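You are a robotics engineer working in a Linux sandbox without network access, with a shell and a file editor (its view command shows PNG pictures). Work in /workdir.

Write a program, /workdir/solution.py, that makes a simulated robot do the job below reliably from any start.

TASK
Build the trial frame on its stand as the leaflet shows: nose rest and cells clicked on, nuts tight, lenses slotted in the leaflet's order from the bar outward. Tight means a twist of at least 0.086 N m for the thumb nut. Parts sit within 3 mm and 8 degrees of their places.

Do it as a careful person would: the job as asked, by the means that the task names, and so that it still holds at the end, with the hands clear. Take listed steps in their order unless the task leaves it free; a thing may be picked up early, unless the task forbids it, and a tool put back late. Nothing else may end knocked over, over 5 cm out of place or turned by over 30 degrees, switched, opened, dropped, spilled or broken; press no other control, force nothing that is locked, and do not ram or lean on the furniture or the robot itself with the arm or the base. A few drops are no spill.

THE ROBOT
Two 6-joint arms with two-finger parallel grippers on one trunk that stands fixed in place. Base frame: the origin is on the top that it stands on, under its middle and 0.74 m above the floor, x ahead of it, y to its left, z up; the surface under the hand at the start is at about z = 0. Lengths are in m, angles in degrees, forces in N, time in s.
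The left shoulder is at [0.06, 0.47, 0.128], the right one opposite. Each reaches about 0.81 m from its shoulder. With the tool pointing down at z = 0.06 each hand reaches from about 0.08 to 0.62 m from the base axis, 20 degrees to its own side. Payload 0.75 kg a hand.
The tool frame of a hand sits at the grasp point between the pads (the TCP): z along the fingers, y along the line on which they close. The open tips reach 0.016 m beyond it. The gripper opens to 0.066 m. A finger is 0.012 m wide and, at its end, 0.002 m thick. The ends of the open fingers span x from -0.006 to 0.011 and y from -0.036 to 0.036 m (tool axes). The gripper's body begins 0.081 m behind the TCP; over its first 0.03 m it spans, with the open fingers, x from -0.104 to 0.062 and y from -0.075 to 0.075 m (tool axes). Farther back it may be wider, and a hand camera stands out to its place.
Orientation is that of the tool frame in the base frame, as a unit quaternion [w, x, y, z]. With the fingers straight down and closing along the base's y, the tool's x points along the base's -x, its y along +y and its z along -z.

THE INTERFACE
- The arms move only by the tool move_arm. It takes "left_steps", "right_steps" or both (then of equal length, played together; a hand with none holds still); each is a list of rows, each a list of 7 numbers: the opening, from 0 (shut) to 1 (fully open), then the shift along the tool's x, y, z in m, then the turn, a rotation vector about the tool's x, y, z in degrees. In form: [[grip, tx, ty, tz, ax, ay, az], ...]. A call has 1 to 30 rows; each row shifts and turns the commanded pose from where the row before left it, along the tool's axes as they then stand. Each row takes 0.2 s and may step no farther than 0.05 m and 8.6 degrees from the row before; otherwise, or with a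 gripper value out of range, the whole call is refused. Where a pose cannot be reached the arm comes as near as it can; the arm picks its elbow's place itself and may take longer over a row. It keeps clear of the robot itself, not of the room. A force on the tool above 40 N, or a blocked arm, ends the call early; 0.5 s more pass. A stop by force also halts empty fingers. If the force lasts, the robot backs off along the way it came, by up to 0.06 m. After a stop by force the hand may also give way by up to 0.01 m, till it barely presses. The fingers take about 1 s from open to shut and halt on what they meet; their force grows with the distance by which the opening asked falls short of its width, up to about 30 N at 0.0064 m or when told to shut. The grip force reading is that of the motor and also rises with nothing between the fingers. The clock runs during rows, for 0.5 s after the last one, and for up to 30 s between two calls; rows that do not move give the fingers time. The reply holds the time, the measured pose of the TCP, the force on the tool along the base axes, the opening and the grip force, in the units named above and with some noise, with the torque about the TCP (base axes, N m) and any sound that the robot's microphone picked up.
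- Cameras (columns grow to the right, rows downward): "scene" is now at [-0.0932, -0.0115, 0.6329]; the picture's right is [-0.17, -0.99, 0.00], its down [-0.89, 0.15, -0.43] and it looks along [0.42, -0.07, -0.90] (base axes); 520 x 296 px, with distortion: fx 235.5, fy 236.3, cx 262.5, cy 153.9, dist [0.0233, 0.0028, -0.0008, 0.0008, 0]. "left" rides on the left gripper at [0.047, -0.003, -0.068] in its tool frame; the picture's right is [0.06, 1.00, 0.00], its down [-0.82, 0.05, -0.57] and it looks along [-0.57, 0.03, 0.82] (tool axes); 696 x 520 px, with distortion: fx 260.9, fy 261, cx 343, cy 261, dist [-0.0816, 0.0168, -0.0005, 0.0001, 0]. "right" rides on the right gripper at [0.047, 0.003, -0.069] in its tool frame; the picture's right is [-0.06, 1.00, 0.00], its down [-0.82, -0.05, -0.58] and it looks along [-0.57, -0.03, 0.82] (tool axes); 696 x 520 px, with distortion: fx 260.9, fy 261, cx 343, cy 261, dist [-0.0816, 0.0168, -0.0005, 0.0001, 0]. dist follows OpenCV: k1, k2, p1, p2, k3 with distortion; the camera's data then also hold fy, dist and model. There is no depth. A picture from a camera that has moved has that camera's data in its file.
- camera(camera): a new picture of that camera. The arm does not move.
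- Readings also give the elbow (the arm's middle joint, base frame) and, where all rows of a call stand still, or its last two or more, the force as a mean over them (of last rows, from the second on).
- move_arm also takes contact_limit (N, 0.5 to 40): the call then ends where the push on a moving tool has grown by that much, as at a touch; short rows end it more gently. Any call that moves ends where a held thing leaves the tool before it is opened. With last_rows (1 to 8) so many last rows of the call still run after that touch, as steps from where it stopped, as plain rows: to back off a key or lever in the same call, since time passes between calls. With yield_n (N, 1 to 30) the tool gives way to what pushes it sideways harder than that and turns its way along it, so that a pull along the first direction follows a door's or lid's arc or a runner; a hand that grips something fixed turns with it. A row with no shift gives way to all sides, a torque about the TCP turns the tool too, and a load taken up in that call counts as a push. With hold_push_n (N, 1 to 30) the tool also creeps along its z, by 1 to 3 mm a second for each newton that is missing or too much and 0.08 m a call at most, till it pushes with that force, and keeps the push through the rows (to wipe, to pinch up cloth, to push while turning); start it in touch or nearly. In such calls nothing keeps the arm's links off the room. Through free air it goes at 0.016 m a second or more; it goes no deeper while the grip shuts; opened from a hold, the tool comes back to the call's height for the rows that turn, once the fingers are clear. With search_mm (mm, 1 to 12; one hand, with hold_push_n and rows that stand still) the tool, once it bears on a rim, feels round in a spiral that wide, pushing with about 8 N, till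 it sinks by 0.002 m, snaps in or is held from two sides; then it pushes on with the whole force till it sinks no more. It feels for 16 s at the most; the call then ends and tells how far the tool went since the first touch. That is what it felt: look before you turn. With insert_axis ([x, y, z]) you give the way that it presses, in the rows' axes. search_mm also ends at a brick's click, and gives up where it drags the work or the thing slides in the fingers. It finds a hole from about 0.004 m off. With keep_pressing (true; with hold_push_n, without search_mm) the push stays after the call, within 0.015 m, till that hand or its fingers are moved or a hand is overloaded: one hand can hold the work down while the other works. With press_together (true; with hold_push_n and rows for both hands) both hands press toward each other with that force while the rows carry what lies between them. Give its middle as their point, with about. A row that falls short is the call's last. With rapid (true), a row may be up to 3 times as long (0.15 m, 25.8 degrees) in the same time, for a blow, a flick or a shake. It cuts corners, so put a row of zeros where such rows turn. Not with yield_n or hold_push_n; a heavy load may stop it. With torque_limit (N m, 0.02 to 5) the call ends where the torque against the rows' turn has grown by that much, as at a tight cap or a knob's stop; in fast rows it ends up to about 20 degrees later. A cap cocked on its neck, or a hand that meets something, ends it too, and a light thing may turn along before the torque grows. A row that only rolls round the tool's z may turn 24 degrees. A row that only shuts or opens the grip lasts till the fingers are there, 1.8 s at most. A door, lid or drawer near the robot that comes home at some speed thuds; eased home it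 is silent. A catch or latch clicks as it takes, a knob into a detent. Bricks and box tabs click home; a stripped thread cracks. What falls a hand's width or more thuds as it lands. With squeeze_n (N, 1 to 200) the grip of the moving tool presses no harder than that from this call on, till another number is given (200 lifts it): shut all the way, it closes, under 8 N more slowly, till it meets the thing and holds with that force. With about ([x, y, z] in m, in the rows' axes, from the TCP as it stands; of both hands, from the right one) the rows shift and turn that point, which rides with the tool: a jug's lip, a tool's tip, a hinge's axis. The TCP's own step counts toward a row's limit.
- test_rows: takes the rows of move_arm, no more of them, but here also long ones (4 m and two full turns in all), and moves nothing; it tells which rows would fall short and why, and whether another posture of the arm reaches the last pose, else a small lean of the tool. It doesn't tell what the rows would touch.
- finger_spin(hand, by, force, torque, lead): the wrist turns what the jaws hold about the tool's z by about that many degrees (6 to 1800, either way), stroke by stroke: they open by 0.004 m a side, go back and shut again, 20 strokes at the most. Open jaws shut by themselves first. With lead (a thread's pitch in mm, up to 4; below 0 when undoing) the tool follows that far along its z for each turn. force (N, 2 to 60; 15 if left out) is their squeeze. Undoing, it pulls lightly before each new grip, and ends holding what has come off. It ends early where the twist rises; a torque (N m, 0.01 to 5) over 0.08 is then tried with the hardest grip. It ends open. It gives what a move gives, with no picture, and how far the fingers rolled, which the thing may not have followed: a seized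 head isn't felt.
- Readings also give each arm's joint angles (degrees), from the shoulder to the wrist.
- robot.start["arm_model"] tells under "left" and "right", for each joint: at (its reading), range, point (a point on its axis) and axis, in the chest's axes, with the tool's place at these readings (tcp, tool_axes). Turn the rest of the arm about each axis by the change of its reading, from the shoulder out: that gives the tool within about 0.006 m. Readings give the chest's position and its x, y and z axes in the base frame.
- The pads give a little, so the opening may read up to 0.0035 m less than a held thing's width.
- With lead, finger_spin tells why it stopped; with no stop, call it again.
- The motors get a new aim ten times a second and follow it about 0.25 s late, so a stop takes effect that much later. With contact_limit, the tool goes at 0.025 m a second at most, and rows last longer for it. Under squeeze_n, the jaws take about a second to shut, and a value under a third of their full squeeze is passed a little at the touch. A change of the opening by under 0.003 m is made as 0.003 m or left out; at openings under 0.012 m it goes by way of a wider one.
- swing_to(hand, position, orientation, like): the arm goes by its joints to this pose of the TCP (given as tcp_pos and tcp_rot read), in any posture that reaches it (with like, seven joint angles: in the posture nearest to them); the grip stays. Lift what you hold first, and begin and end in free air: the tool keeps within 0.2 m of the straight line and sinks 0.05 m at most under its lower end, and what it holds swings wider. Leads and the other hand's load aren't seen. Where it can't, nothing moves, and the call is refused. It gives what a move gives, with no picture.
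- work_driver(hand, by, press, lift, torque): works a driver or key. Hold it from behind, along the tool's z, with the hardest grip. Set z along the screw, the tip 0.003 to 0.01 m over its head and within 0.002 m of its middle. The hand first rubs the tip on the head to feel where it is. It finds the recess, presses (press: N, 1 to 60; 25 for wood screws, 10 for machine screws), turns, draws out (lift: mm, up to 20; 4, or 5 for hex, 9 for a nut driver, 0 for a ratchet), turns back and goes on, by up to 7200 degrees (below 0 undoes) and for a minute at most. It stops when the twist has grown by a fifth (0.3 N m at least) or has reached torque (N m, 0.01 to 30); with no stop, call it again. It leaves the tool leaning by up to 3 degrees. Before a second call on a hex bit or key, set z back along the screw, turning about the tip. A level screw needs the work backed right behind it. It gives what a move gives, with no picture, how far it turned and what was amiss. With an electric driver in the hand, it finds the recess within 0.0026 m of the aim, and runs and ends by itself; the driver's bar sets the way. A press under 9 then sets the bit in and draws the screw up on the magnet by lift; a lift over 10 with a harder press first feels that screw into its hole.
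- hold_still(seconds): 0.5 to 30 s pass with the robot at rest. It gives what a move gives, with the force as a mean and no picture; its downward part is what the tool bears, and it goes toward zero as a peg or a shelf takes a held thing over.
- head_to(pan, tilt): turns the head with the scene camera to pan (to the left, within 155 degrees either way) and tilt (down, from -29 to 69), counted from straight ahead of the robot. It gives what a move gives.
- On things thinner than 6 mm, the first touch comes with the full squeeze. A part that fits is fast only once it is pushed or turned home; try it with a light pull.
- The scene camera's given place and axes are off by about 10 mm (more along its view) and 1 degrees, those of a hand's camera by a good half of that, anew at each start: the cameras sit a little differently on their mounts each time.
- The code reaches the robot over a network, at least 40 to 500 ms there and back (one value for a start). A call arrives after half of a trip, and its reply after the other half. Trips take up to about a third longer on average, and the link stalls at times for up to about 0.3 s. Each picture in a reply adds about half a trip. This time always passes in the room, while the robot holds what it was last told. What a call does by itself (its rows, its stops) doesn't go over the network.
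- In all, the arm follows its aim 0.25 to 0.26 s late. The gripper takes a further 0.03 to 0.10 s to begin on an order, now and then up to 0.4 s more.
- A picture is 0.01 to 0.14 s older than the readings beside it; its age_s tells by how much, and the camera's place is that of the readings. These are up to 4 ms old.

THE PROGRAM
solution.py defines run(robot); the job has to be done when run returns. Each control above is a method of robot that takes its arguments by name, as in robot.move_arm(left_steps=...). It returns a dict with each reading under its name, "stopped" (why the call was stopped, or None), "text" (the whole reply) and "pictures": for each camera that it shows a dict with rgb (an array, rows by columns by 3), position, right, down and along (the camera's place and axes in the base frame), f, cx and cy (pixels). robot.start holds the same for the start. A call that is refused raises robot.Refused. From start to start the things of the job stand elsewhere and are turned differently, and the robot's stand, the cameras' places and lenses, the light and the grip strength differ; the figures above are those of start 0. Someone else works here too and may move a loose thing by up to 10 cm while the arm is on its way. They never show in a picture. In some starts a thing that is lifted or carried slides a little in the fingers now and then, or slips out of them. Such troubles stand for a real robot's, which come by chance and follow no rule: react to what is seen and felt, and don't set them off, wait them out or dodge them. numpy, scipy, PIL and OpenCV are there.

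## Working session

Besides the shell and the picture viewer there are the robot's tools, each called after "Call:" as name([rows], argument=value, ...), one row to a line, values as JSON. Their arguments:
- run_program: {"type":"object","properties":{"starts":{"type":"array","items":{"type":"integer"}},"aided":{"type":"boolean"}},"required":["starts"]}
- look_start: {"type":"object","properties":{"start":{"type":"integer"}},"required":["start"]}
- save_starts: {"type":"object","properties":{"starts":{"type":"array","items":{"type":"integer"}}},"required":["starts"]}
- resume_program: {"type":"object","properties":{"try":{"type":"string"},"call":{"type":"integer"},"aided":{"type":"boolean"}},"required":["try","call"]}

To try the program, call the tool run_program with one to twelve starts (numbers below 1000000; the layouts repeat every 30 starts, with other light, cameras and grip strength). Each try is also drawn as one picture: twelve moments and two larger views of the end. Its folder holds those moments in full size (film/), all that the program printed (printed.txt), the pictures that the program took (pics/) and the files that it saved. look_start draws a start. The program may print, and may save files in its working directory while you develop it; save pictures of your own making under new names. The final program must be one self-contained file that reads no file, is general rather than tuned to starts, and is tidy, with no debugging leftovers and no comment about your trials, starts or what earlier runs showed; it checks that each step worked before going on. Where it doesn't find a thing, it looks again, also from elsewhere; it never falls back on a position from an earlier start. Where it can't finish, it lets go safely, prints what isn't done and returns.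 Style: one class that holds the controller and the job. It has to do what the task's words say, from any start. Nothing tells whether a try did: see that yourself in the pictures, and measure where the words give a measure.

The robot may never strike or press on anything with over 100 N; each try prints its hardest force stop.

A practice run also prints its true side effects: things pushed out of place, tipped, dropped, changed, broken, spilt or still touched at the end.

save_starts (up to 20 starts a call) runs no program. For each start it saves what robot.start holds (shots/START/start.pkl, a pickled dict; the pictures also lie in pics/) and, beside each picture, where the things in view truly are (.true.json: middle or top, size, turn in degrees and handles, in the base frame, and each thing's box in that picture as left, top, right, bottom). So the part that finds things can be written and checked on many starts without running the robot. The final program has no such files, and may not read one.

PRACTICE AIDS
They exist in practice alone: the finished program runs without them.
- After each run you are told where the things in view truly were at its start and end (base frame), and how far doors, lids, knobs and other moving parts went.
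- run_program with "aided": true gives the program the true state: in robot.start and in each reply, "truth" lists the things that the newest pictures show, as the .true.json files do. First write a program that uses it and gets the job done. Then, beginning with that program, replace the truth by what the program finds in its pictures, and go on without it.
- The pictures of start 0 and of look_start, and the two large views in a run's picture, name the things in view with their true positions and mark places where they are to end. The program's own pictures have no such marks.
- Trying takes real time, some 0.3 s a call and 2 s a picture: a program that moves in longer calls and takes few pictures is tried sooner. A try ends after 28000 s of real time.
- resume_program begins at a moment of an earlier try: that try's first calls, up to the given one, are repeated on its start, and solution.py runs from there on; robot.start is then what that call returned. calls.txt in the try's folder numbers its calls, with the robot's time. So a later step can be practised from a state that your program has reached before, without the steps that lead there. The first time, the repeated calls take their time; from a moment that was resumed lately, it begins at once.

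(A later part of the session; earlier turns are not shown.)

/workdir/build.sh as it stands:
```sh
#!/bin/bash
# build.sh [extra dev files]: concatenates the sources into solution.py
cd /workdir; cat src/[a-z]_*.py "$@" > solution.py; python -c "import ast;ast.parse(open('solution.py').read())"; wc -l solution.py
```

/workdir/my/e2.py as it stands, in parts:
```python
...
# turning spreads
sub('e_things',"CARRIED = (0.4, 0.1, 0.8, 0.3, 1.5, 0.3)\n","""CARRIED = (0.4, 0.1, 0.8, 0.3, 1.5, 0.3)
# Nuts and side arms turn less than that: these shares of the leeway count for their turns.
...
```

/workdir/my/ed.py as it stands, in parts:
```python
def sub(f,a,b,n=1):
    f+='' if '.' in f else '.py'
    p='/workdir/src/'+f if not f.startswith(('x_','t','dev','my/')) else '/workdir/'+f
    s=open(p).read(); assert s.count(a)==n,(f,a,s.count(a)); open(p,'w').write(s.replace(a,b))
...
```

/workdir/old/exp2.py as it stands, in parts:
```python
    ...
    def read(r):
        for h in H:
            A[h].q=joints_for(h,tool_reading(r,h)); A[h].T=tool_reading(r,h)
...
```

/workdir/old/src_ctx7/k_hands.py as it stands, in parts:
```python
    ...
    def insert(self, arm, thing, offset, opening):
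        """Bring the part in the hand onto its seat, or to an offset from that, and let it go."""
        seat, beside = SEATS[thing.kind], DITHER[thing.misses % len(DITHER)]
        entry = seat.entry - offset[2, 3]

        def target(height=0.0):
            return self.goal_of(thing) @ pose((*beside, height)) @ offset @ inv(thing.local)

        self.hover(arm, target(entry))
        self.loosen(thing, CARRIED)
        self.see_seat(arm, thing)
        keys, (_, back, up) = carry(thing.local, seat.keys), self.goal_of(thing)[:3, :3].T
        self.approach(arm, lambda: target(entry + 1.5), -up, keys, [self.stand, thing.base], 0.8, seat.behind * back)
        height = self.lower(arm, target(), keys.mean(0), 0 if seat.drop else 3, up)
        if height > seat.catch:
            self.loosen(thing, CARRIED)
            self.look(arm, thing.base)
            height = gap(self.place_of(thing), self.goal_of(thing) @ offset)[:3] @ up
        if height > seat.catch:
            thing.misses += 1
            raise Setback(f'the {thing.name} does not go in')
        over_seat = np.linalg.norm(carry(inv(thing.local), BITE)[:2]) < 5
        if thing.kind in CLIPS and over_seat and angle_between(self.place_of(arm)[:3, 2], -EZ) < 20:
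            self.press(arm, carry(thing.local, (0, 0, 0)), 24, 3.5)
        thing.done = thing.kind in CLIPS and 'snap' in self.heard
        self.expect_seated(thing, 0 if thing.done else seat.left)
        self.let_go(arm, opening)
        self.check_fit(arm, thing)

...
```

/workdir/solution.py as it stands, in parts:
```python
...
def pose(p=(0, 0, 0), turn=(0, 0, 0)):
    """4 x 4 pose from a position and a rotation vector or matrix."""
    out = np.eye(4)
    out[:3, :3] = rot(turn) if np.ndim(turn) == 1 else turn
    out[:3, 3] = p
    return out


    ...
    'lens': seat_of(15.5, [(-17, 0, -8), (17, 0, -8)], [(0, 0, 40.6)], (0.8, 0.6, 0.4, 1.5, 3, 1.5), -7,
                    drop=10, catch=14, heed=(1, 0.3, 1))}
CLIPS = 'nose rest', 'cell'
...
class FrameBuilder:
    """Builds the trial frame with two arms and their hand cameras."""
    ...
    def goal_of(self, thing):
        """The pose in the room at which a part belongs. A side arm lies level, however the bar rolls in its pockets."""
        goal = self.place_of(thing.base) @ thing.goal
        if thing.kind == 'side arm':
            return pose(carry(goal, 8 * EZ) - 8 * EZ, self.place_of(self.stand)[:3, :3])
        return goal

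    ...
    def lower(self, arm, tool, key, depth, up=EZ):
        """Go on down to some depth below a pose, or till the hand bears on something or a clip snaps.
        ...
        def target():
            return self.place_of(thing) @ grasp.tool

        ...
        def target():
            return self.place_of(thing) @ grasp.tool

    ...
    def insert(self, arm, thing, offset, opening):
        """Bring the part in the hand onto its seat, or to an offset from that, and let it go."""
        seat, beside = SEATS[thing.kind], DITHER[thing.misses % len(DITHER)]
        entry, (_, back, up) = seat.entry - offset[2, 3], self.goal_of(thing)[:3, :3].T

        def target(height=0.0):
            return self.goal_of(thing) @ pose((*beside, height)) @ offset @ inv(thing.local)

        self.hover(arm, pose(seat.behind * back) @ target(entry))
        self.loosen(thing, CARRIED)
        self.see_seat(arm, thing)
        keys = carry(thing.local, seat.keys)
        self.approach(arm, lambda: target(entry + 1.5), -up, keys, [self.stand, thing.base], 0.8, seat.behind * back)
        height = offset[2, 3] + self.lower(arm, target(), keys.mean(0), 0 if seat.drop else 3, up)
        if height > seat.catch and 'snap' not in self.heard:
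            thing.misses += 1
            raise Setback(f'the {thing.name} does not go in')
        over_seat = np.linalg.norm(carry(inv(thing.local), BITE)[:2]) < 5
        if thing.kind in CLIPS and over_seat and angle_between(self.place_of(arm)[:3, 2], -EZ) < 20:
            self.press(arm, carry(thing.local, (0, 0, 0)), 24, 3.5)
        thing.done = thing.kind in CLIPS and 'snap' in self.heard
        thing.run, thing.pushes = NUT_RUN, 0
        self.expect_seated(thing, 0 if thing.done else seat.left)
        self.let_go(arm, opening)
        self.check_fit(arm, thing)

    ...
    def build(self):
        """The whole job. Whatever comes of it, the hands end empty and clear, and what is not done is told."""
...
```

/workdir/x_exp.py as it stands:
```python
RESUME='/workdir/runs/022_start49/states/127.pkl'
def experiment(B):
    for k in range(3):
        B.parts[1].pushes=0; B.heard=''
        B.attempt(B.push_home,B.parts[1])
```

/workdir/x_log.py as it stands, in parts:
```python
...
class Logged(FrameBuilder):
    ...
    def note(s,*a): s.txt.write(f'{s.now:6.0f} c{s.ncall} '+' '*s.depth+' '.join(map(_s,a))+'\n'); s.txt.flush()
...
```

```bash
cd /workdir && cat my/ed.py && cat x_log.py && cat my/q3.py && cat my/d4.py
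```

```text
def sub(f,a,b,n=1):
    f+='' if '.' in f else '.py'
    p='/workdir/src/'+f if not f.startswith(('x_','t','dev','my/')) else '/workdir/'+f
    s=open(p).read(); assert s.count(a)==n,(f,a,s.count(a)); open(p,'w').write(s.replace(a,b))
def fn(f,name,new):
    "replace a def (method or function) by new text; empty text deletes it"
    import re
    p='/workdir/src/'+f+('' if '.' in f else '.py'); s=open(p).read()
    m=re.search(r'^( *)(@functools.cache\n)?def '+name+r'\(.*?(?=^\1(?:def |# --|@|class |[A-Z_]+ = |# [A-Z])|^def |\Z)',s,re.S|re.M); assert m,(f,name)
    tail=m[0][len(m[0].rstrip('\n')):]
    open(p,'w').write(s[:m.start()]+(new.strip('\n')+tail if new.strip() else '')+s[m.end():])


import pickle,os,io,time,traceback,re
np.set_printoptions(precision=1,suppress=True,linewidth=190)
class _P(pickle.Pickler):
    def persistent_id(s,o):
        for k,v in SHAPES.items():
            if o is v: return k
        if isinstance(o,SimpleNamespace) and (hasattr(o,'slope_x') or hasattr(o,'planes')): return 'none'
    def reducer_override(s,o):
        return (SimpleNamespace,(),o.__dict__) if isinstance(o,Node) else NotImplemented
class _U(pickle.Unpickler):
    def persistent_load(s,k): return SHAPES.get(k)
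    def find_class(s,m,n): return Node if n in('Node','SimpleNamespace') else super().find_class(m,n)
_SKIP=('robot','logf','shot','now','truth','txt','ncall','depth')
def _dump(B):
    f=io.BytesIO(); _P(f).dump({k:v for k,v in B.__dict__.items() if k not in _SKIP and not callable(v)}); return f.getvalue()
def _s(x):
    if isinstance(x,Node): return x.name if hasattr(x,'name') else f'grasp{carry(x.tool,BITE)}z{x.tool[:3,2]}y{x.tool[:3,1]}'
    if isinstance(x,np.ndarray): return str(twist(x) if x.shape==(4,4) else x)
    if isinstance(x,float): return f'{x:.2f}'
    if isinstance(x,(list,tuple)): return '['+','.join(map(_s,x))+']'
    return '' if callable(x) or isinstance(x,SimpleNamespace) else str(x)
class Logged(FrameBuilder):
    def __init__(s,robot,state=None):
        s.logf=open('log.pkl','wb'); s.txt=open('log.txt','w'); s.shot=s.now=s.ncall=s.depth=0; s.truth=robot.start.get('truth')
        if state is None: super().__init__(robot)
        else: s.trouble=''; s.__dict__.update(_U(io.BytesIO(state)).load()); s.robot=robot; [t.__dict__.setdefault(k,0) for t in s.things for k in 'run pushes reviews impasses'.split()]; s.take_readings(robot.start)
    def note(s,*a): s.txt.write(f'{s.now:6.0f} c{s.ncall} '+' '*s.depth+' '.join(map(_s,a))+'\n'); s.txt.flush()
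    def take_readings(s,reply):
        s.now=reply['time']; return super().take_readings(reply)
    def call(s,control,**kw):
        s.ncall+=1; r=super().call(control,**kw)
        extra=[l for l in r.get('text','').split('\n') if l.strip() and not re.match(r'(time|left_|right_|chest|head pan|(left|right) joints allow)',l)]
        if extra or r['stopped']: s.note('  >',control,r['stopped'],' | '.join(extra)[:500])
        return r
    def snap(s,arm,picture=None):
        given=picture is not None
        if not given:
            s.ncall+=1; r=s.robot.camera(camera=arm.name); picture=r['pictures'][arm.name]; s.truth=r.get('truth')
        p={k:v for k,v in picture.items() if k!='rgb'}
        p['png']=cv2.imencode('.png',np.uint8(picture['rgb']))[1] if given else None
        s.shot+=not given
        cov=s.cov; s.cov=np.float32(cov); state=_dump(s); s.cov=cov
        pickle.dump(dict(state=state,picture=p,arm=arm.name,truth=s.truth,time=s.now,shot=s.shot,where=[f.name for f in traceback.extract_stack()[-9:-1] if f.name not in('w','look')]),s.logf); s.logf.flush()
        s.merits=[]
        return super().snap(arm,picture)
    def fit(s,view,thing,*a,**k):
        f=super().fit(view,thing,*a,**k); s.merits.append((thing,f)); return f
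    def look(s,arm,*things):
        was={t:inv(s.place_of(arm))@s.place_of(t) for t in s.things if t.state!='unseen'}
        v=super().look(arm,*things); out=[]
        for t in dict.fromkeys(t for t,f in s.merits):
            F=[f for u,f in s.merits if u is t]; d=''
            if t in was and t in v.seen: g=gap(inv(s.place_of(arm))@s.place_of(t)@pose(t.shape.middle),was[t]@pose(t.shape.middle)); d=f' d{np.linalg.norm(g[:3]):.1f}/{np.linalg.norm(g[3:]):.1f}'
            out.append(('' if t in v.seen else '!')+t.name+' '+','.join(f'{merit(f)*100:.0f}' for f in F[:2])+(f'+{len(F)-2}' if len(F)>2 else '')+f' n{F[0].count}'+d)
        s.merits=[]; s.note(f'#{s.shot}',arm.name[0].upper(),'; '.join(out)); return v
    def aside(s,*a):
        r=super().aside(*a); s.note('aside',np.linalg.norm(r,axis=1)); return r
    def plan(s,thing):
        t=time.process_time()
        r=super().plan(thing); s.note('PLAN',thing.name,f'{time.process_time()-t:.1f}s'); return r
    def best_fit(s,views,thing,places,spread):
        f=super().best_fit(views,thing,places,spread)
        if f and (len(places)>1 or merit(f)>0.3): s.note('best',thing.name,len(places),float(merit(f)),carry(f.place,thing.shape.middle),'up',f.place[2,:3])
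        return f
    def take_hold(s,arm,*a):
        try: super().take_hold(arm,*a)
        finally: s.note('opening',float(arm.opening))
    def advance(s,thing):
        os.makedirs('states',exist_ok=True); open(f'states/{s.ncall}.pkl','wb').write(_dump(s))
        if s.now>LIMIT: raise TimeoutError
        try: super().advance(thing)
        except Setback as e:
            if SKIP and ('no way' in str(e) or thing.steps>=SKIP) and thing.kind!='bar':
                s.note('SKIPPED',thing.name,e); s.recover()
                for a in s.arms:
                    if a.load: s.set_aside(a)
                for t in s.parts:
                    if t is thing or t.base is thing or (thing.kind=='side arm' and t.name==thing.name.replace('side arm','nut')): t.done=t.examined=True
            else: raise
def _wrap(name):
    def w(s,*a,**k):
        s.note(name.upper(),*a); s.depth+=1
        try: return getattr(FrameBuilder,name)(s,*a,**k)
        finally: s.depth-=1
    setattr(Logged,name,w)
for _n in 'pick insert hand_over lay_down examine find search recover park lose tighten run_down straighten make_way push_home check_frame survey set_aside review_load'.split():
    if hasattr(FrameBuilder,_n): _wrap(_n)
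LIMIT,SKIP=1e9,0
def run(robot):
    state=open(RESUME,'rb').read() if 'RESUME' in globals() else None
    B=Logged(robot,state)
    try:
        if 'experiment' in globals(): experiment(B)
        elif state is None: B.build()
        else: B.get_bearings=lambda:0; B.build()
    except Exception: B.note(traceback.format_exc()[-600:])
    B.note('END')
# q3.py run:start:call:part - why no picks
exec(open('dev.py').read()); exec(open('x_log.py').read()); os.chdir('my')
from collections import Counter
for a in sys.argv[1:]:
    run,s,c,k=map(int,a.split(':')); B=Logged(Sim(s%30),open(f'{folder(run,s)}/states/{c}.pkl','rb').read()); th=B.parts[k]
    P=B.place_of(th); print(a,th.name,th.state,'low',carry(P,th.shape.hull)[:,2].min().round(1),'mid',carry(P,th.shape.middle),'leaflet',B.leaflet[:3,3],yaw_of(B.leaflet))
    pts=B.obstacles(th,P[:3,3]); own=carry(P,th.shape.cloud); C=Counter()
    for arm,g,turn in itertools.product(B.arms,grasps_of(th.model,th.kind),turns_of(th.kind)):
        T=P@turn@g.tool; key=arm.name[0]+str(carry(g.tool,BITE).round().astype(int).tolist()).replace(' ','')+'xyz'[np.abs(g.tool[:3,1]).argmax()]
        if abs(T[2,1])>=0.5 or angle_between(T[:3,2],-EZ)>66: continue
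        q=joints_for(arm.name,T,arm.errors)
        if slack(q)<0: continue
        elif B.posture_cost(arm,[T,lifted(T,12)],g.width+8)==math.inf: r='room'
        elif B.headroom(T,g.width+8)+1.2<0.2: r='floor'
        elif not (w:=B.way_down(arm,T,g.width,pts,(24,14,8),12)): r='things'
        elif not all(hand_clearance(carry(inv(lifted(T,z)),own),w[1],w[1])>1 for z in (5,12,22)): r='own'
        else: r='ok'
        C[key,r]+=1
    print(' '.join(f'{k}:{r}{n}' for (k,r),n in sorted(C.items()))); t=time.time(); st=B.plan(th); print(st and (st.func.__name__,*map(_s,st.args)),time.time()-t)
# dry run of the handling code on the kinematic stand-in, with looks faked
exec(open('dev.py').read()); exec(open('x_log.py').read()); os.chdir('my')
s=int(sys.argv[1]); S=Sim(s); B=Logged(S,open(f'scene{s}.pkl','rb').read()); B.heard=''; B.touched=False
for t in B.things: t.done=False; t.steps=t.misses=0; t.examined=True
for a in B.arms: a.examined=True
def look(arm,*things): return SimpleNamespace(seen=B.things,arm=arm)
B.look=look; th0=B.take_hold
def take_hold(arm,thing,grasp):
    S.op[arm.name]=grasp.width; sg=B.set_grip; B.set_grip=lambda *a:None; arm.grip=grasp.width/66; arm.opening=grasp.width; th0(arm,thing,grasp); B.set_grip=sg
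B.take_hold=take_hold
ph=B.push_home
def push_home(t):
    try: ph(t)
    except Setback: pass
    t.done=t.examined=True; B.expect_seated(t,0)
B.push_home=push_home
tg=B.tighten
def tighten(t):
    try: tg(t)
    except Setback as e: B.note(e)
    t.done=t.examined=True
B.tighten=tighten
SKIP=8; B.get_bearings=B.check_frame=lambda:0; B.build()
```

```bash
cd /workdir && cat src/f_control.py src/h_travel.py
```

```text
class Setback(Exception):
    """A step did not go as planned."""


class FrameBuilder:
    """Builds the trial frame with two arms and their hand cameras."""

    def __init__(self, robot):
        self.robot = robot
        self.cov = np.zeros((0, 0))
        self.things, self.leaflet = [], pose((455, 0, 0))
        self.heard, self.trouble, self.touched = '', 'none', False
        self.arms = [self.add_arm(hand) for hand in SIDE]
        self.take_readings(robot.start)
        self.stand, self.parts_board, self.lens_board = self.plates = [self.add_thing(name, name) for name in PLATES]
        self.parts = self.add_parts()

    # -- What is known: one filter over the arms' errors and the poses of all things -------------

    def add_unknowns(self, spread):
        count = len(self.cov)
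        self.cov = np.pad(self.cov, (0, len(spread)))
        self.cov[count:, count:] = np.diag(np.square(spread))
        return slice(count, count + len(spread))

    def add_arm(self, hand):
        picture = self.robot.start['pictures'][hand]
        tool = tool_reading(self.robot.start, hand)
        mount = inv(tool) @ camera_reading(picture)
        arm = Node(name=hand, kind='arm', state='free', parent=None, errors=EXACT.copy(), load=None, grip=1.0,
                   at=self.add_unknowns(ERROR_SPREAD), q=joints_for(hand, tool), aim=None, sure=False,
                   way=np.zeros(6), bias=np.zeros((2, 6)), mount=mount, white=grey_level(picture['rgb']),
                   examined=False)
        arm.camera = Node(name=hand + ' camera', kind='camera', parent=arm, local=mount,
                          at=self.add_unknowns((5, 4, 7, 0.4, 0.4, 0.4)))
        return arm

    def add_thing(self, name, model, base=None, goal=None):
        thing = Node(name=name, model=model, kind='lens' if model.endswith(' lens') else model, base=base, goal=goal,
                     shape=SHAPES[model], parent=None, local=None, at=self.add_unknowns(np.zeros(6)), state='unseen',
                     examined=False, done=False, last_seen=None, blanks=[], failed=[], run=0,
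                     steps=0, misses=0, pushes=0, reviews=0, impasses=0)
        self.things.append(thing)
        return thing

    def other(self, arm):
        return self.arms[arm is self.arms[0]]

    def riders(self, node):
        """All things that go along with a node."""
        return [rider for thing in self.things if thing.parent is node for rider in (thing, *self.riders(thing))]

    def place_of(self, node):
        """The pose in the room of an arm's tool, a camera or a thing."""
        if node is None:
            return np.eye(4)
        if node.kind == 'arm':
            return links(node.name, node.q, node.errors)[-1]
        return self.place_of(node.parent) @ node.local

    def motion_of(self, node):
        """How a node moves in the room with each of the filter's unknowns."""
        out = np.zeros((6, len(self.cov)))
        while node is not None:
            out[:, node.at] = (error_jacobian(node.name, node.q, node.errors) if node.kind == 'arm'
                               else adjoint(self.place_of(node)))
            node = node.parent
        return out

    def relative_motion(self, thing, node):
        """The same for a thing as seen from a node, along the thing's own axes."""
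        return adjoint(inv(self.place_of(thing))) @ (self.motion_of(thing) - self.motion_of(node))

    def put(self, thing, parent, place, state):
        """Forget where a thing was and take it to be about there."""
        thing.parent, thing.local, thing.state = parent, inv(self.place_of(parent)) @ place, state
        self.cov[thing.at] = self.cov[:, thing.at] = 0

    def doubt(self, thing, spread, place):
        """Covariance for spreads about a thing's middle, along the tool's axes, its seat's or the room's."""
        axes = thing.local if thing.state == 'held' else np.eye(4) if thing.state == 'placed' else place
        shares = np.r_[1, 1, 1, STAUNCH.get((thing.kind, thing.state), (1, 1, 1))]
        return scatter(pose(thing.shape.middle, axes[:3, :3].T), shares * spread)

    def loosen(self, thing, spread):
        self.cov[thing.at, thing.at] += self.doubt(thing, spread, self.place_of(thing))

    def fuse(self, thing, camera, fit, floor, gate):
        """Update the filter with a fitted pose, unless that is too far from what the filter expects."""
        wanted = inv(self.place_of(camera)) @ fit.place

        def miss():
            return twist(inv(self.place_of(thing)) @ self.place_of(camera) @ wanted)

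        jacobian = self.relative_motion(thing, camera)
        spread = self.cov @ jacobian.T
        prior = jacobian @ spread + 1e-6 * np.eye(6)
        blunt = np.linalg.inv(np.eye(6) + fit.information @ floor)
        information = blunt @ fit.information
        gain = np.linalg.inv(np.eye(6) + information @ prior)
        shift = prior @ gain @ (information @ miss() + blunt @ fit.pull)
        left_over = miss() - shift
        fit.surprise = shift @ np.linalg.solve(prior, shift) + left_over @ information @ left_over
        if fit.surprise > gate:
            return False
        for _ in range(2):
            step = spread @ np.linalg.solve(prior, miss() - left_over)
            for arm in self.arms:
                arm.errors = arm.errors + step[arm.at]
            for node in [arm.camera for arm in self.arms] + self.things:
                if node.local is not None:
                    node.local = stepped(node.local, step[node.at])
        self.cov = self.cov - spread @ gain @ information @ spread.T
        self.cov = (self.cov + self.cov.T) / 2
        return True

    def set_joints(self, arm, q):
        """Take new joint readings; the tool's own small error fades as the posture changes."""
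        kept = math.exp(-np.linalg.norm(q - arm.q) / 60)
        tool = np.arange(arm.at.stop - 6, arm.at.stop)
        arm.q, arm.errors = q, np.r_[arm.errors[:-6], arm.errors[-6:] * kept]
        self.cov[tool] *= kept
        self.cov[:, tool] *= kept
        self.cov[tool, tool] += (1 - kept ** 2 + 0.002) * ERROR_SPREAD[-6:] ** 2

    def take_readings(self, reply):
        for arm in self.arms:
            self.set_joints(arm, joint_reading(reply, arm.name))
            arm.opening = reply[arm.name + '_opening'] * 1000
            arm.force, arm.torque = (np.array(reply[arm.name + key]) for key in ('_ft_force', '_torque'))
        self.heard += reply.get('text', '')
        return reply

    # -- Moving ----------------------------------------------------------------------------------

    def call(self, control, **arguments):
        try:
            return self.take_readings(getattr(self.robot, control)(**arguments))
        except self.robot.Refused as refusal:
            raise Setback(f'{control} was refused: {refusal}') from refusal

    def lead(self, arm, q):
        """The aim that brings the joints to q."""
        return q + drag(q, arm.way) + arm.bias[(arm.way > 0) * 1, range(6)]

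    def posture(self, arm, tool):
        """The joints for a pose of the tool. To reach farther, the hand leans about its fingertips or its load."""
        pivot = carry(tool @ arm.load.local, arm.load.shape.middle) if arm.load else carry(tool, BITE)
        for lean in np.arange(0, 30, 0.5):
            q = joints_for(arm.name, leaning(arm.name, tool, pivot, lean), arm.errors)
            if q[2] >= LOWEST[2] and q[4] <= HIGHEST[4]:
                break
        return np.clip(q, LOWEST, HIGHEST)

    def anchor(self, arm):
        """Set the commanded pose anew, which rows can only change but not tell."""
        aim = self.lead(arm, self.posture(arm, self.place_of(arm)))
        tool = links(arm.name, aim)[-1]
        x, y, z, w = Rotation.from_matrix(tool[:3, :3]).as_quat()
        self.call('swing_to', hand=arm.name, position=(tool[:3, 3] / 1000).tolist(), orientation=[w, x, y, z],
                  like=np.insert(aim, 2, 0).tolist())
        arm.aim, arm.sure = aim, True

    def send(self, arm, aims, **options):
        """Play joint aims as rows; gives the reason if the arm was stopped."""
        frames = [links(arm.name, arm.aim)[-1]]
        for aim in aims:
            start, end = frames[-1], links(arm.name, aim)[-1]
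            step = gap(end, start)
            count = 1 + int(max(np.linalg.norm(step[:3]) / 49, np.linalg.norm(step[3:]) / 8.5))
            frames += [between(start, end, (k + 1) / count) for k in range(count)]
        for first in range(0, len(frames) - 1, 30):
            part = frames[first:first + 31]
            rows = [[arm.grip, *(twist(inv(a) @ b) / (1000, 1000, 1000, 1, 1, 1)).tolist()]
                    for a, b in zip(part, part[1:])]
            reply = self.call('move_arm', **{arm.name + '_steps': rows}, **options)
            if reply['stopped']:
                arm.aim, arm.sure = arm.q, False
                return reply['stopped']
        arm.aim = aims[-1]
        return None

    def move(self, arm, path, pace=32.0, learn=True, **options):
        """Take the joints along a path, at most pace millimetres a row, easing in and out."""
        path = np.array([arm.q, *path])
        tools = [links(arm.name, q)[-1] for q in path]
        steps = np.array([gap(b, a) for a, b in zip(tools, tools[1:])])
        cost = np.max([np.linalg.norm(steps[:, :3], axis=1), np.linalg.norm(steps[:, 3:], axis=1) * 4.2,
                       np.abs(np.diff(path, axis=0)).max(1) * 3], 0)
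        done = np.r_[0, np.cumsum(cost + 1e-6)]
        count = int(done[-1] / pace + min(2.9, 1 + done[-1] / 8))
        speed = np.minimum(1, np.minimum(np.arange(1, count + 1) / 2, np.arange(count, 0, -1) / 4))
        marks = np.cumsum(speed) / speed.sum() * done[-1]
        aims, last, stride = [], arm.q, np.zeros(6)
        for q in np.array([np.interp(marks, done, joint) for joint in path.T]).T:
            way = np.where(np.abs(q - last) > 0.02, np.sign(q - last), arm.way)
            stride = np.where(way == arm.way, stride, 0) + np.abs(q - last)
            arm.way, last = way, q
            aims.append(self.lead(arm, q))
        stopped = self.send(arm, aims, **options)
        arm.wanted, arm.trim = path[-1], np.zeros(6)
        if learn and not stopped:
            miss = (arm.aim - self.lead(arm, arm.q)) * (stride > 0.6)
            if np.abs(miss).max() > 1.2:
                arm.sure = False
            else:
                forward = (arm.way > 0) * 1
                arm.bias[forward, range(6)] += 0.3 * miss
                arm.bias[1 - forward, range(6)] += 0.15 * miss
        arm.offset = arm.bias[(arm.way > 0) * 1, range(6)]
        return stopped

    def inch(self, arm, tool, key, along):
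        """One short stage of an approach along a direction; gives the reason if the arm was stopped.

        It makes up for what the last stage missed at a key point of the tool.
        """
        def joints(place):
            return self.posture(arm, place @ pose(-key))

        here, last, goal = (place @ pose(key) for place in (
            self.place_of(arm), links(arm.name, arm.wanted, arm.errors)[-1], tool))
        shift, turn = np.split(gap(last, here), 2)
        miss = np.r_[shift - 0.7 * along * (shift @ along), along * (turn @ along)]
        arm.trim = arm.trim + 0.5 * miss
        arm.way = np.clip((joints(nudge(here, miss + gap(goal, last))) - arm.q) / 0.08, -1, 1)
        start, end = joints(nudge(last, arm.trim)), joints(nudge(goal, arm.trim))
        arm.wanted = joints(goal)
        return self.send(arm, [q + drag(q, arm.way) + arm.offset for q in ((start + 2 * end) / 3, end)])

    def roll(self, arm, opening, angle):
        """Set the grip and then turn the hand about its own axis."""
        arm.grip, count = opening / 66, 1 + int(abs(angle) / 23.9)
        rows = [[arm.grip, 0, 0, 0, 0, 0, turn] for turn in [0] + [angle / count] * count]
        stopped = self.call('move_arm', **{arm.name + '_steps': rows})['stopped']
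        arm.aim = arm.aim - SIDE[arm.name] * angle * np.eye(6)[5]
        if stopped:
            arm.aim, arm.sure = arm.q, False
        self.check(arm, stopped)

    def relax(self, arm):
        """Take the push off a hand, so that it stays where it is when it lets go."""
        arm.way, arm.wanted, arm.trim = arm.way / 2, arm.q, np.zeros(6)
        self.send(arm, [arm.q + drag(arm.q, arm.way) + arm.offset])

    def set_grip(self, arm, opening):
        arm.grip = min(1.0, opening / 66)
        self.send(arm, [arm.aim])

    def line_to(self, arm, *tools):
        """The joint path that takes the tool straight from pose to pose."""
        path = []
        for start, end in zip((self.place_of(arm), *tools), tools):
            count = 1 + int(np.linalg.norm(gap(end, start) * (1, 1, 1, 2, 2, 2)) / 8)
            path += [self.posture(arm, between(start, end, (k + 1) / count)) for k in range(count)]
        return path

    def aside(self, arm, tool, points, along):
        """How far points that ride with the tool are beside their places, across a direction."""
        miss = carry(tool, points) - carry(self.place_of(arm), points)
        return miss - np.outer(miss @ along, along)


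    # -- Getting about ---------------------------------------------------------------------------

    def extent(self, arm):
        """Points that span a hand and its load, in the tool's frame."""
        back = inv(self.place_of(arm))
        return np.vstack([hand_hull(max(arm.opening, 66 * arm.grip))]
                         + [carry(back @ self.place_of(thing), thing.shape.hull) for thing in self.riders(arm)])

    def balls(self, arm, q):
        balls = arm_balls(arm.name, q, arm.errors)
        if arm.load:
            hull = arm.load.shape.hull
            points = carry(links(arm.name, q, arm.errors)[-1] @ arm.load.local, hull[::1 + len(hull) // 12])
            balls = np.vstack([balls, np.c_[points, np.full(len(points), 10)]])
        return balls

    def room_gap(self, balls):
        """How far balls are from the leaflet and the head's mast."""
        local = carry(inv(self.leaflet @ turn_y(LEAFLET_LEAN)), balls[:, :3])
        nearest = np.clip(local, (0, -LEAFLET_HALF, 0), (150, LEAFLET_HALF, LEAFLET_HEIGHT))
        return min((np.linalg.norm(local - nearest, axis=1) - balls[:, 3]).min(), ball_gap(balls, MAST_BALLS))

    def hand_gap(self, arm, q, opening):
        """The same for an arm in a posture; where it is close, the hand's true shape counts."""
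        balls = arm_balls(arm.name, q, arm.errors)
        free = self.room_gap(balls)
        if -25 < free < 15:
            cloud = carry(links(arm.name, q, arm.errors)[-1], hand_cloud(opening))
            balls = np.vstack([balls[:-len(HAND_BALLS)], np.c_[cloud, np.full(len(cloud), 8)]])
            free = max(free, min(15, self.room_gap(balls)))
        return free

    def rise(self, arm, q):
        """The joint path on which a hand goes straight up from q till it is above all that is on the bench."""
        tool = links(arm.name, q, arm.errors)[-1]
        need = CEILING - carry(tool, self.extent(arm))[:, 2].min()
        heights = np.linspace(0, need, 2 + int(need / 10))[1:] if need > 0 else []
        return [q] + [self.posture(arm, lifted(tool, z)) for z in heights]

    def crossing(self, arm, start, end, tuck, swing):
        """A joint path that stays above the bench; on the way the arm is tucked in and swung out by some degrees."""
        path, extent = [], self.extent(arm)
        for share in np.linspace(0, 1, 2 + int((np.abs(end - start).max() + 2 * max(tuck, swing)) / 3)):
            along = ramp(share, 0.2, 0.8) if swing else share
            away = ramp(min(share, 1 - share), 0, 0.2) if swing else math.sin(math.pi * share)
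            q = np.clip(start + along * (end - start) + away * np.array([-swing, -tuck, 0.7 * tuck, 0, 0, 0]), LOWEST, HIGHEST)
            while carry(links(arm.name, q, arm.errors)[-1], extent)[:, 2].min() < CEILING - 5 and q[1] > LOWEST[1]:
                q[1] -= 0.5
            path.append(q)
        return path

    def route(self, arm, q):
        """A path to q that is clear of the room and the other arm, or None."""
        up, down = self.rise(arm, arm.q), self.rise(arm, q)[::-1]
        other = self.balls(self.other(arm), self.other(arm).q)

        def gaps(path):
            return np.array([(self.room_gap(b), ball_gap(b, other)) for b in (self.balls(arm, p) for p in path)])

        least = np.minimum((20, 25), gaps([up[-1], down[0]]).min(0) - 3)
        if gaps(down)[:, 1].min() < 15:
            return None
        for tuck, swing in (0, 0), (12, 0), (25, 0), (45, 0), (0, 15), (15, 15), (30, 30), (30, 60):
            across = self.crossing(arm, up[-1], down[0], tuck, swing)
            if np.all(gaps(across) > least):
                return up + across + down
        return None

    def check(self, arm, stopped):
        if stopped:
            raise Setback(f'the {arm.name} arm was stopped: {stopped}')

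    def follow(self, arm, path, pace=32.0):
        self.check(arm, self.move(arm, path, pace))

    def get_free(self, arm):
        """If an arm's commanded pose is in doubt, take it up into free air and set that anew."""
        if not arm.sure:
            arm.aim = arm.q if arm.aim is None else arm.aim
            path = self.rise(arm, arm.q)
            if len(path) > 1:
                self.move(arm, path, 20, learn=False)
            with contextlib.suppress(Setback):
                self.anchor(arm)

    def travel(self, arm, q, beside=False):
        """Take an arm to a posture over the top of things; the other arm makes way if it has to."""
        self.get_free(arm)
        other, path = self.other(arm), self.route(arm, q)
        crowded = path is None or ball_gap(self.balls(arm, q), self.balls(other, other.q)) < 90
        if crowded and not beside and np.abs(other.q - PARKED)[:5].max() > 5:
            self.park(other)
            path = self.route(arm, q)
        if path is None:
            raise Setback(f'the {arm.name} arm has no clear way')
        self.follow(arm, path)

    def park(self, arm):
        parked = np.r_[PARKED[:5], np.clip(arm.q[5], -90, 90)]
        self.get_free(arm)
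        self.follow(arm, self.route(arm, parked) or self.rise(arm, arm.q) + [parked])

    def viewpoint(self, arm, target, distance, tilts=(0, 12, 24, 36), headings=range(-180, 180, 30), near=None):
        """The handiest posture from which an arm's camera sees a point, with a cost; None if there is none."""
        found, near = [], arm.q if near is None else near
        for tilt, heading in itertools.product(tilts, headings):
            axes = rot((0, 0, heading)) @ rot((0, 9 - tilt, 0)) @ DOWN
            tool, sight = pose(target - axes @ (distance * SIGHT + arm.mount[:3, 3]), axes), axes @ SIGHT
            too_low = max(0, CEILING - 15 - carry(tool, self.extent(arm))[:, 2].min())
            q = joints_for(arm.name, pose(too_low * sight / sight[2]) @ tool, arm.errors)
            if slack(q) > 3:
                found.append((3 * abs(tilt - tilts[0]) + 0.3 * np.abs(q - near).sum(), tilt, heading, q))
        for cost, _, _, q in sorted(found):
            if self.room_gap(self.balls(arm, q)) > 20:
                return cost, q
        return None
```

```bash
cd /workdir && cp -r src old/src_ctx9 && python - <<'E'
exec(open('my/ed.py').read())
sub('k_hands','''        entry, (_, back, up) = seat.entry - offset[2, 3], self.goal_of(thing)[:3, :3].T
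''','''        entry, (_, back, up) = seat.entry - offset[2, 3], self.goal_of(thing)[:3, :3].T
        hemmed_in = any(part.base is thing.base and part.state == 'placed' and part.goal[1, 3] < thing.goal[1, 3]
                        for part in self.parts)
        behind = back * (0 if hemmed_in else seat.behind)
''')
sub('k_hands','pose(seat.behind * back) @ target(entry)','pose(behind) @ target(entry)')
sub('k_hands','0.8, seat.behind * back)','0.8, behind)')
sub('k_hands','height = offset[2, 3] + self.lower(arm, target(), keys.mean(0), 0 if seat.drop else 3, up)','height = self.lower(arm, target(), keys.mean(0), 0 if seat.drop else 3, up)')
sub('e_things','drop=10, catch=14,','drop=10, catch=1.6,')
E
cat > src/m_run.py <<'E'


def run(robot):
    FrameBuilder(robot).build()
E
cat > final.sh <<'E'
#!/bin/bash
# the final program: the sources without the dev notes
cd /workdir; cat src/[a-z]_*.py | grep -v '^ *self\.note(' > solution.py; python -c "import ast;ast.parse(open('solution.py').read())"; wc -l solution.py; grep -n 'note' solution.py
E
chmod +x final.sh; ./final.sh; echo 'LIMIT,SKIP=2400,14' > x_exp.py
grep -h "lower" runs/022_start*/log.txt | wc -l; cat ev.sh c.sh; timeout 500 python my/q3.py 22:31:574:7 22:31:495:7 22:33:618:7
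```

```text
2419 solution.py
1118
#!/bin/bash
# ev.sh run start [from to]: one-line event list
./lg.sh $1 $2 $3 $4 | grep -E "^c[0-9]+ +([A-Z_]{4,}|twists|>)|^[A-Za-z]*Error|^ *File" | grep -vE "PLAN|RECOVER|PARK|SEARCH|snap *$" | sed -E 's/ grasp.*//; s/ ?\[.*//; s/(PICK|INSERT|LAY_DOWN) (l|r)(eft|ight) /\1 \2 /; s/SETBACK the /!/; s/left /L/g; s/right /R/g; s/side arm/arm/; s/nose rest/nose/; s/ lens//; s/EXAMINE/ex/; s/INSERT/ins/; s/PICK/pk/; s/PUSH_HOME/push/; s/RUN_DOWN/run/; s/HAND_OVER/ho/; s/LAY_DOWN/lay/; s/TIGHTEN/tight/; s/STRAIGHTEN/str/; s/(twists [0-9]+).* ([-0-9]+ [-0-9]+ [-0-9]+)$/\1:\2/' | cut -c1-90 | awk '{if($2=="pk"||$2=="ex"||$2=="run"||$2=="tight"||$2=="twists"||$2=="LOSE"||$2=="FIND"){$1=""}; printf "%s;", $0}'; echo
#!/bin/bash
# c.sh run start from to [width]: very compact log
W=${5:-140} ./lg.sh $1 $2 $3 $4 | grep -vE "PLAN|RECOVER|PARK" | sed -E 's/stand [0-9,]+ n[0-9]+ d[0-4]\.[0-9.\/]+; ?//; s/^c[0-9]+ +(lower|press|aside)/\1/; s/\[0\. 0\. 0\. 0\. 0\. 0\.\] //; s/ -?0\. ?\]/]/g' | awk '/^(lower|press|aside)/{printf "%s; ",$0; next} {print}'
22:31:574:7 right nut loose low -0.1 mid [359.4 -36.3   6.1] leaflet [480. -35.   0.] 0.0
l[0,0,5]x:floor12 l[0,0,5]x:ok12 l[0,0,5]x:room2 l[0,0,5]x:things26 l[0,0,8]x:floor39 l[0,0,8]x:ok4 l[0,0,8]x:room2 l[0,0,8]x:things7 l[0,0,8]y:floor39 l[0,0,8]y:ok4 l[0,0,8]y:room2 l[0,0,8]y:things7 r[0,0,5]x:floor15 r[0,0,5]x:ok23 r[0,0,5]x:room4 r[0,0,5]x:things31 r[0,0,8]x:floor58 r[0,0,8]x:ok4 r[0,0,8]x:room4 r[0,0,8]x:things7 r[0,0,8]y:floor58 r[0,0,8]y:ok4 r[0,0,8]y:room4 r[0,0,8]y:things7
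('w', 'left', 'right nut', 'grasp[0. 0. 5.]z[0.  0.3 1. ]y[-1.  0.  0.]', '[0. 0. 0. 0. 0. 0.]', '23.60') 6.100062131881714
22:31:495:7 right nut loose low -0.7 mid [207.6 170.5   7.4] leaflet [480. -35.   0.] 0.0
l[0,0,5]x:floor62 l[0,0,5]x:ok12 l[0,0,5]x:things12 l[0,0,8]x:floor86 l[0,0,8]y:floor86 r[0,0,5]x:floor13 r[0,0,5]x:room2 r[0,0,5]x:things3 r[0,0,8]x:floor16 r[0,0,8]x:room2 r[0,0,8]y:floor16 r[0,0,8]y:room2
('w', 'left', 'right nut', 'grasp[0. 0. 5.]z[0. 0. 1.]y[1. 0. 0.]', '[0. 0. 0. 0. 0. 0.]', '23.60') 4.461106777191162
22:33:618:7 right nut loose low 8.4 mid [373.6  60.3  15.8] leaflet [480.  35.   0.] -2.0
l[0,0,5]x:floor47 l[0,0,5]x:room5 l[0,0,5]x:things23 l[0,0,8]x:floor11 l[0,0,8]x:room4 l[0,0,8]x:things52 l[0,0,8]y:floor11 l[0,0,8]y:room4 l[0,0,8]y:things52 l[0,0,9]x:things9 l[0,0,9]y:things9 r[0,0,5]x:floor43 r[0,0,5]x:room2 r[0,0,5]x:things10 r[0,0,8]x:floor11 r[0,0,8]x:room2 r[0,0,8]x:things41 r[0,0,8]y:floor11 r[0,0,8]y:room2 r[0,0,8]y:things35 r[0,0,9]x:things1 r[0,0,9]y:things7
None 4.053905487060547
```

```bash
cd /workdir && ./build.sh x_log.py x_exp.py && (timeout 550 python my/d4.py 5; tail -5 my/log.txt | cut -c1-200; grep -c SETBACK my/log.txt); ls runs
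```

```text
2526 solution.py
   588 c564  aside [0.]
   590 c570 STRAIGHTEN right cell
   594 c577  aside [0.2]
   596 c583 PARK left
   599 c584 PARK right
1
003_start1
004_start0
005_start0
007_start76
008_start76
009_start166
010_start0
010_start16
010_start26
010_start8
011_start16
011_start5
012_start2
013_start2
013_start5
013_start8
014_start2
015_start2
016_start0
016_start1
016_start2
016_start3
016_start4
016_start5
016_start6
017_start0
017_start1
017_start12
017_start19
017_start2
017_start20
017_start21
017_start24
017_start3
017_start4
017_start6
017_start9
018_start16
018_start2
018_start24
019_start10
019_start106
019_start11
019_start13
019_start136
019_start14
019_start166
019_start46
019_start5
019_start7
019_start76
019_start8
020_start15
020_start17
020_start18
020_start22
020_start23
020_start25
020_start27
020_start28
020_start29
020_start30
020_start42
020_start56
021_start56
022_start31
022_start32
022_start33
022_start34
022_start36
022_start39
022_start47
022_start49
022_start50
022_start51
022_start52
022_start54
023_start36
024_start49
```

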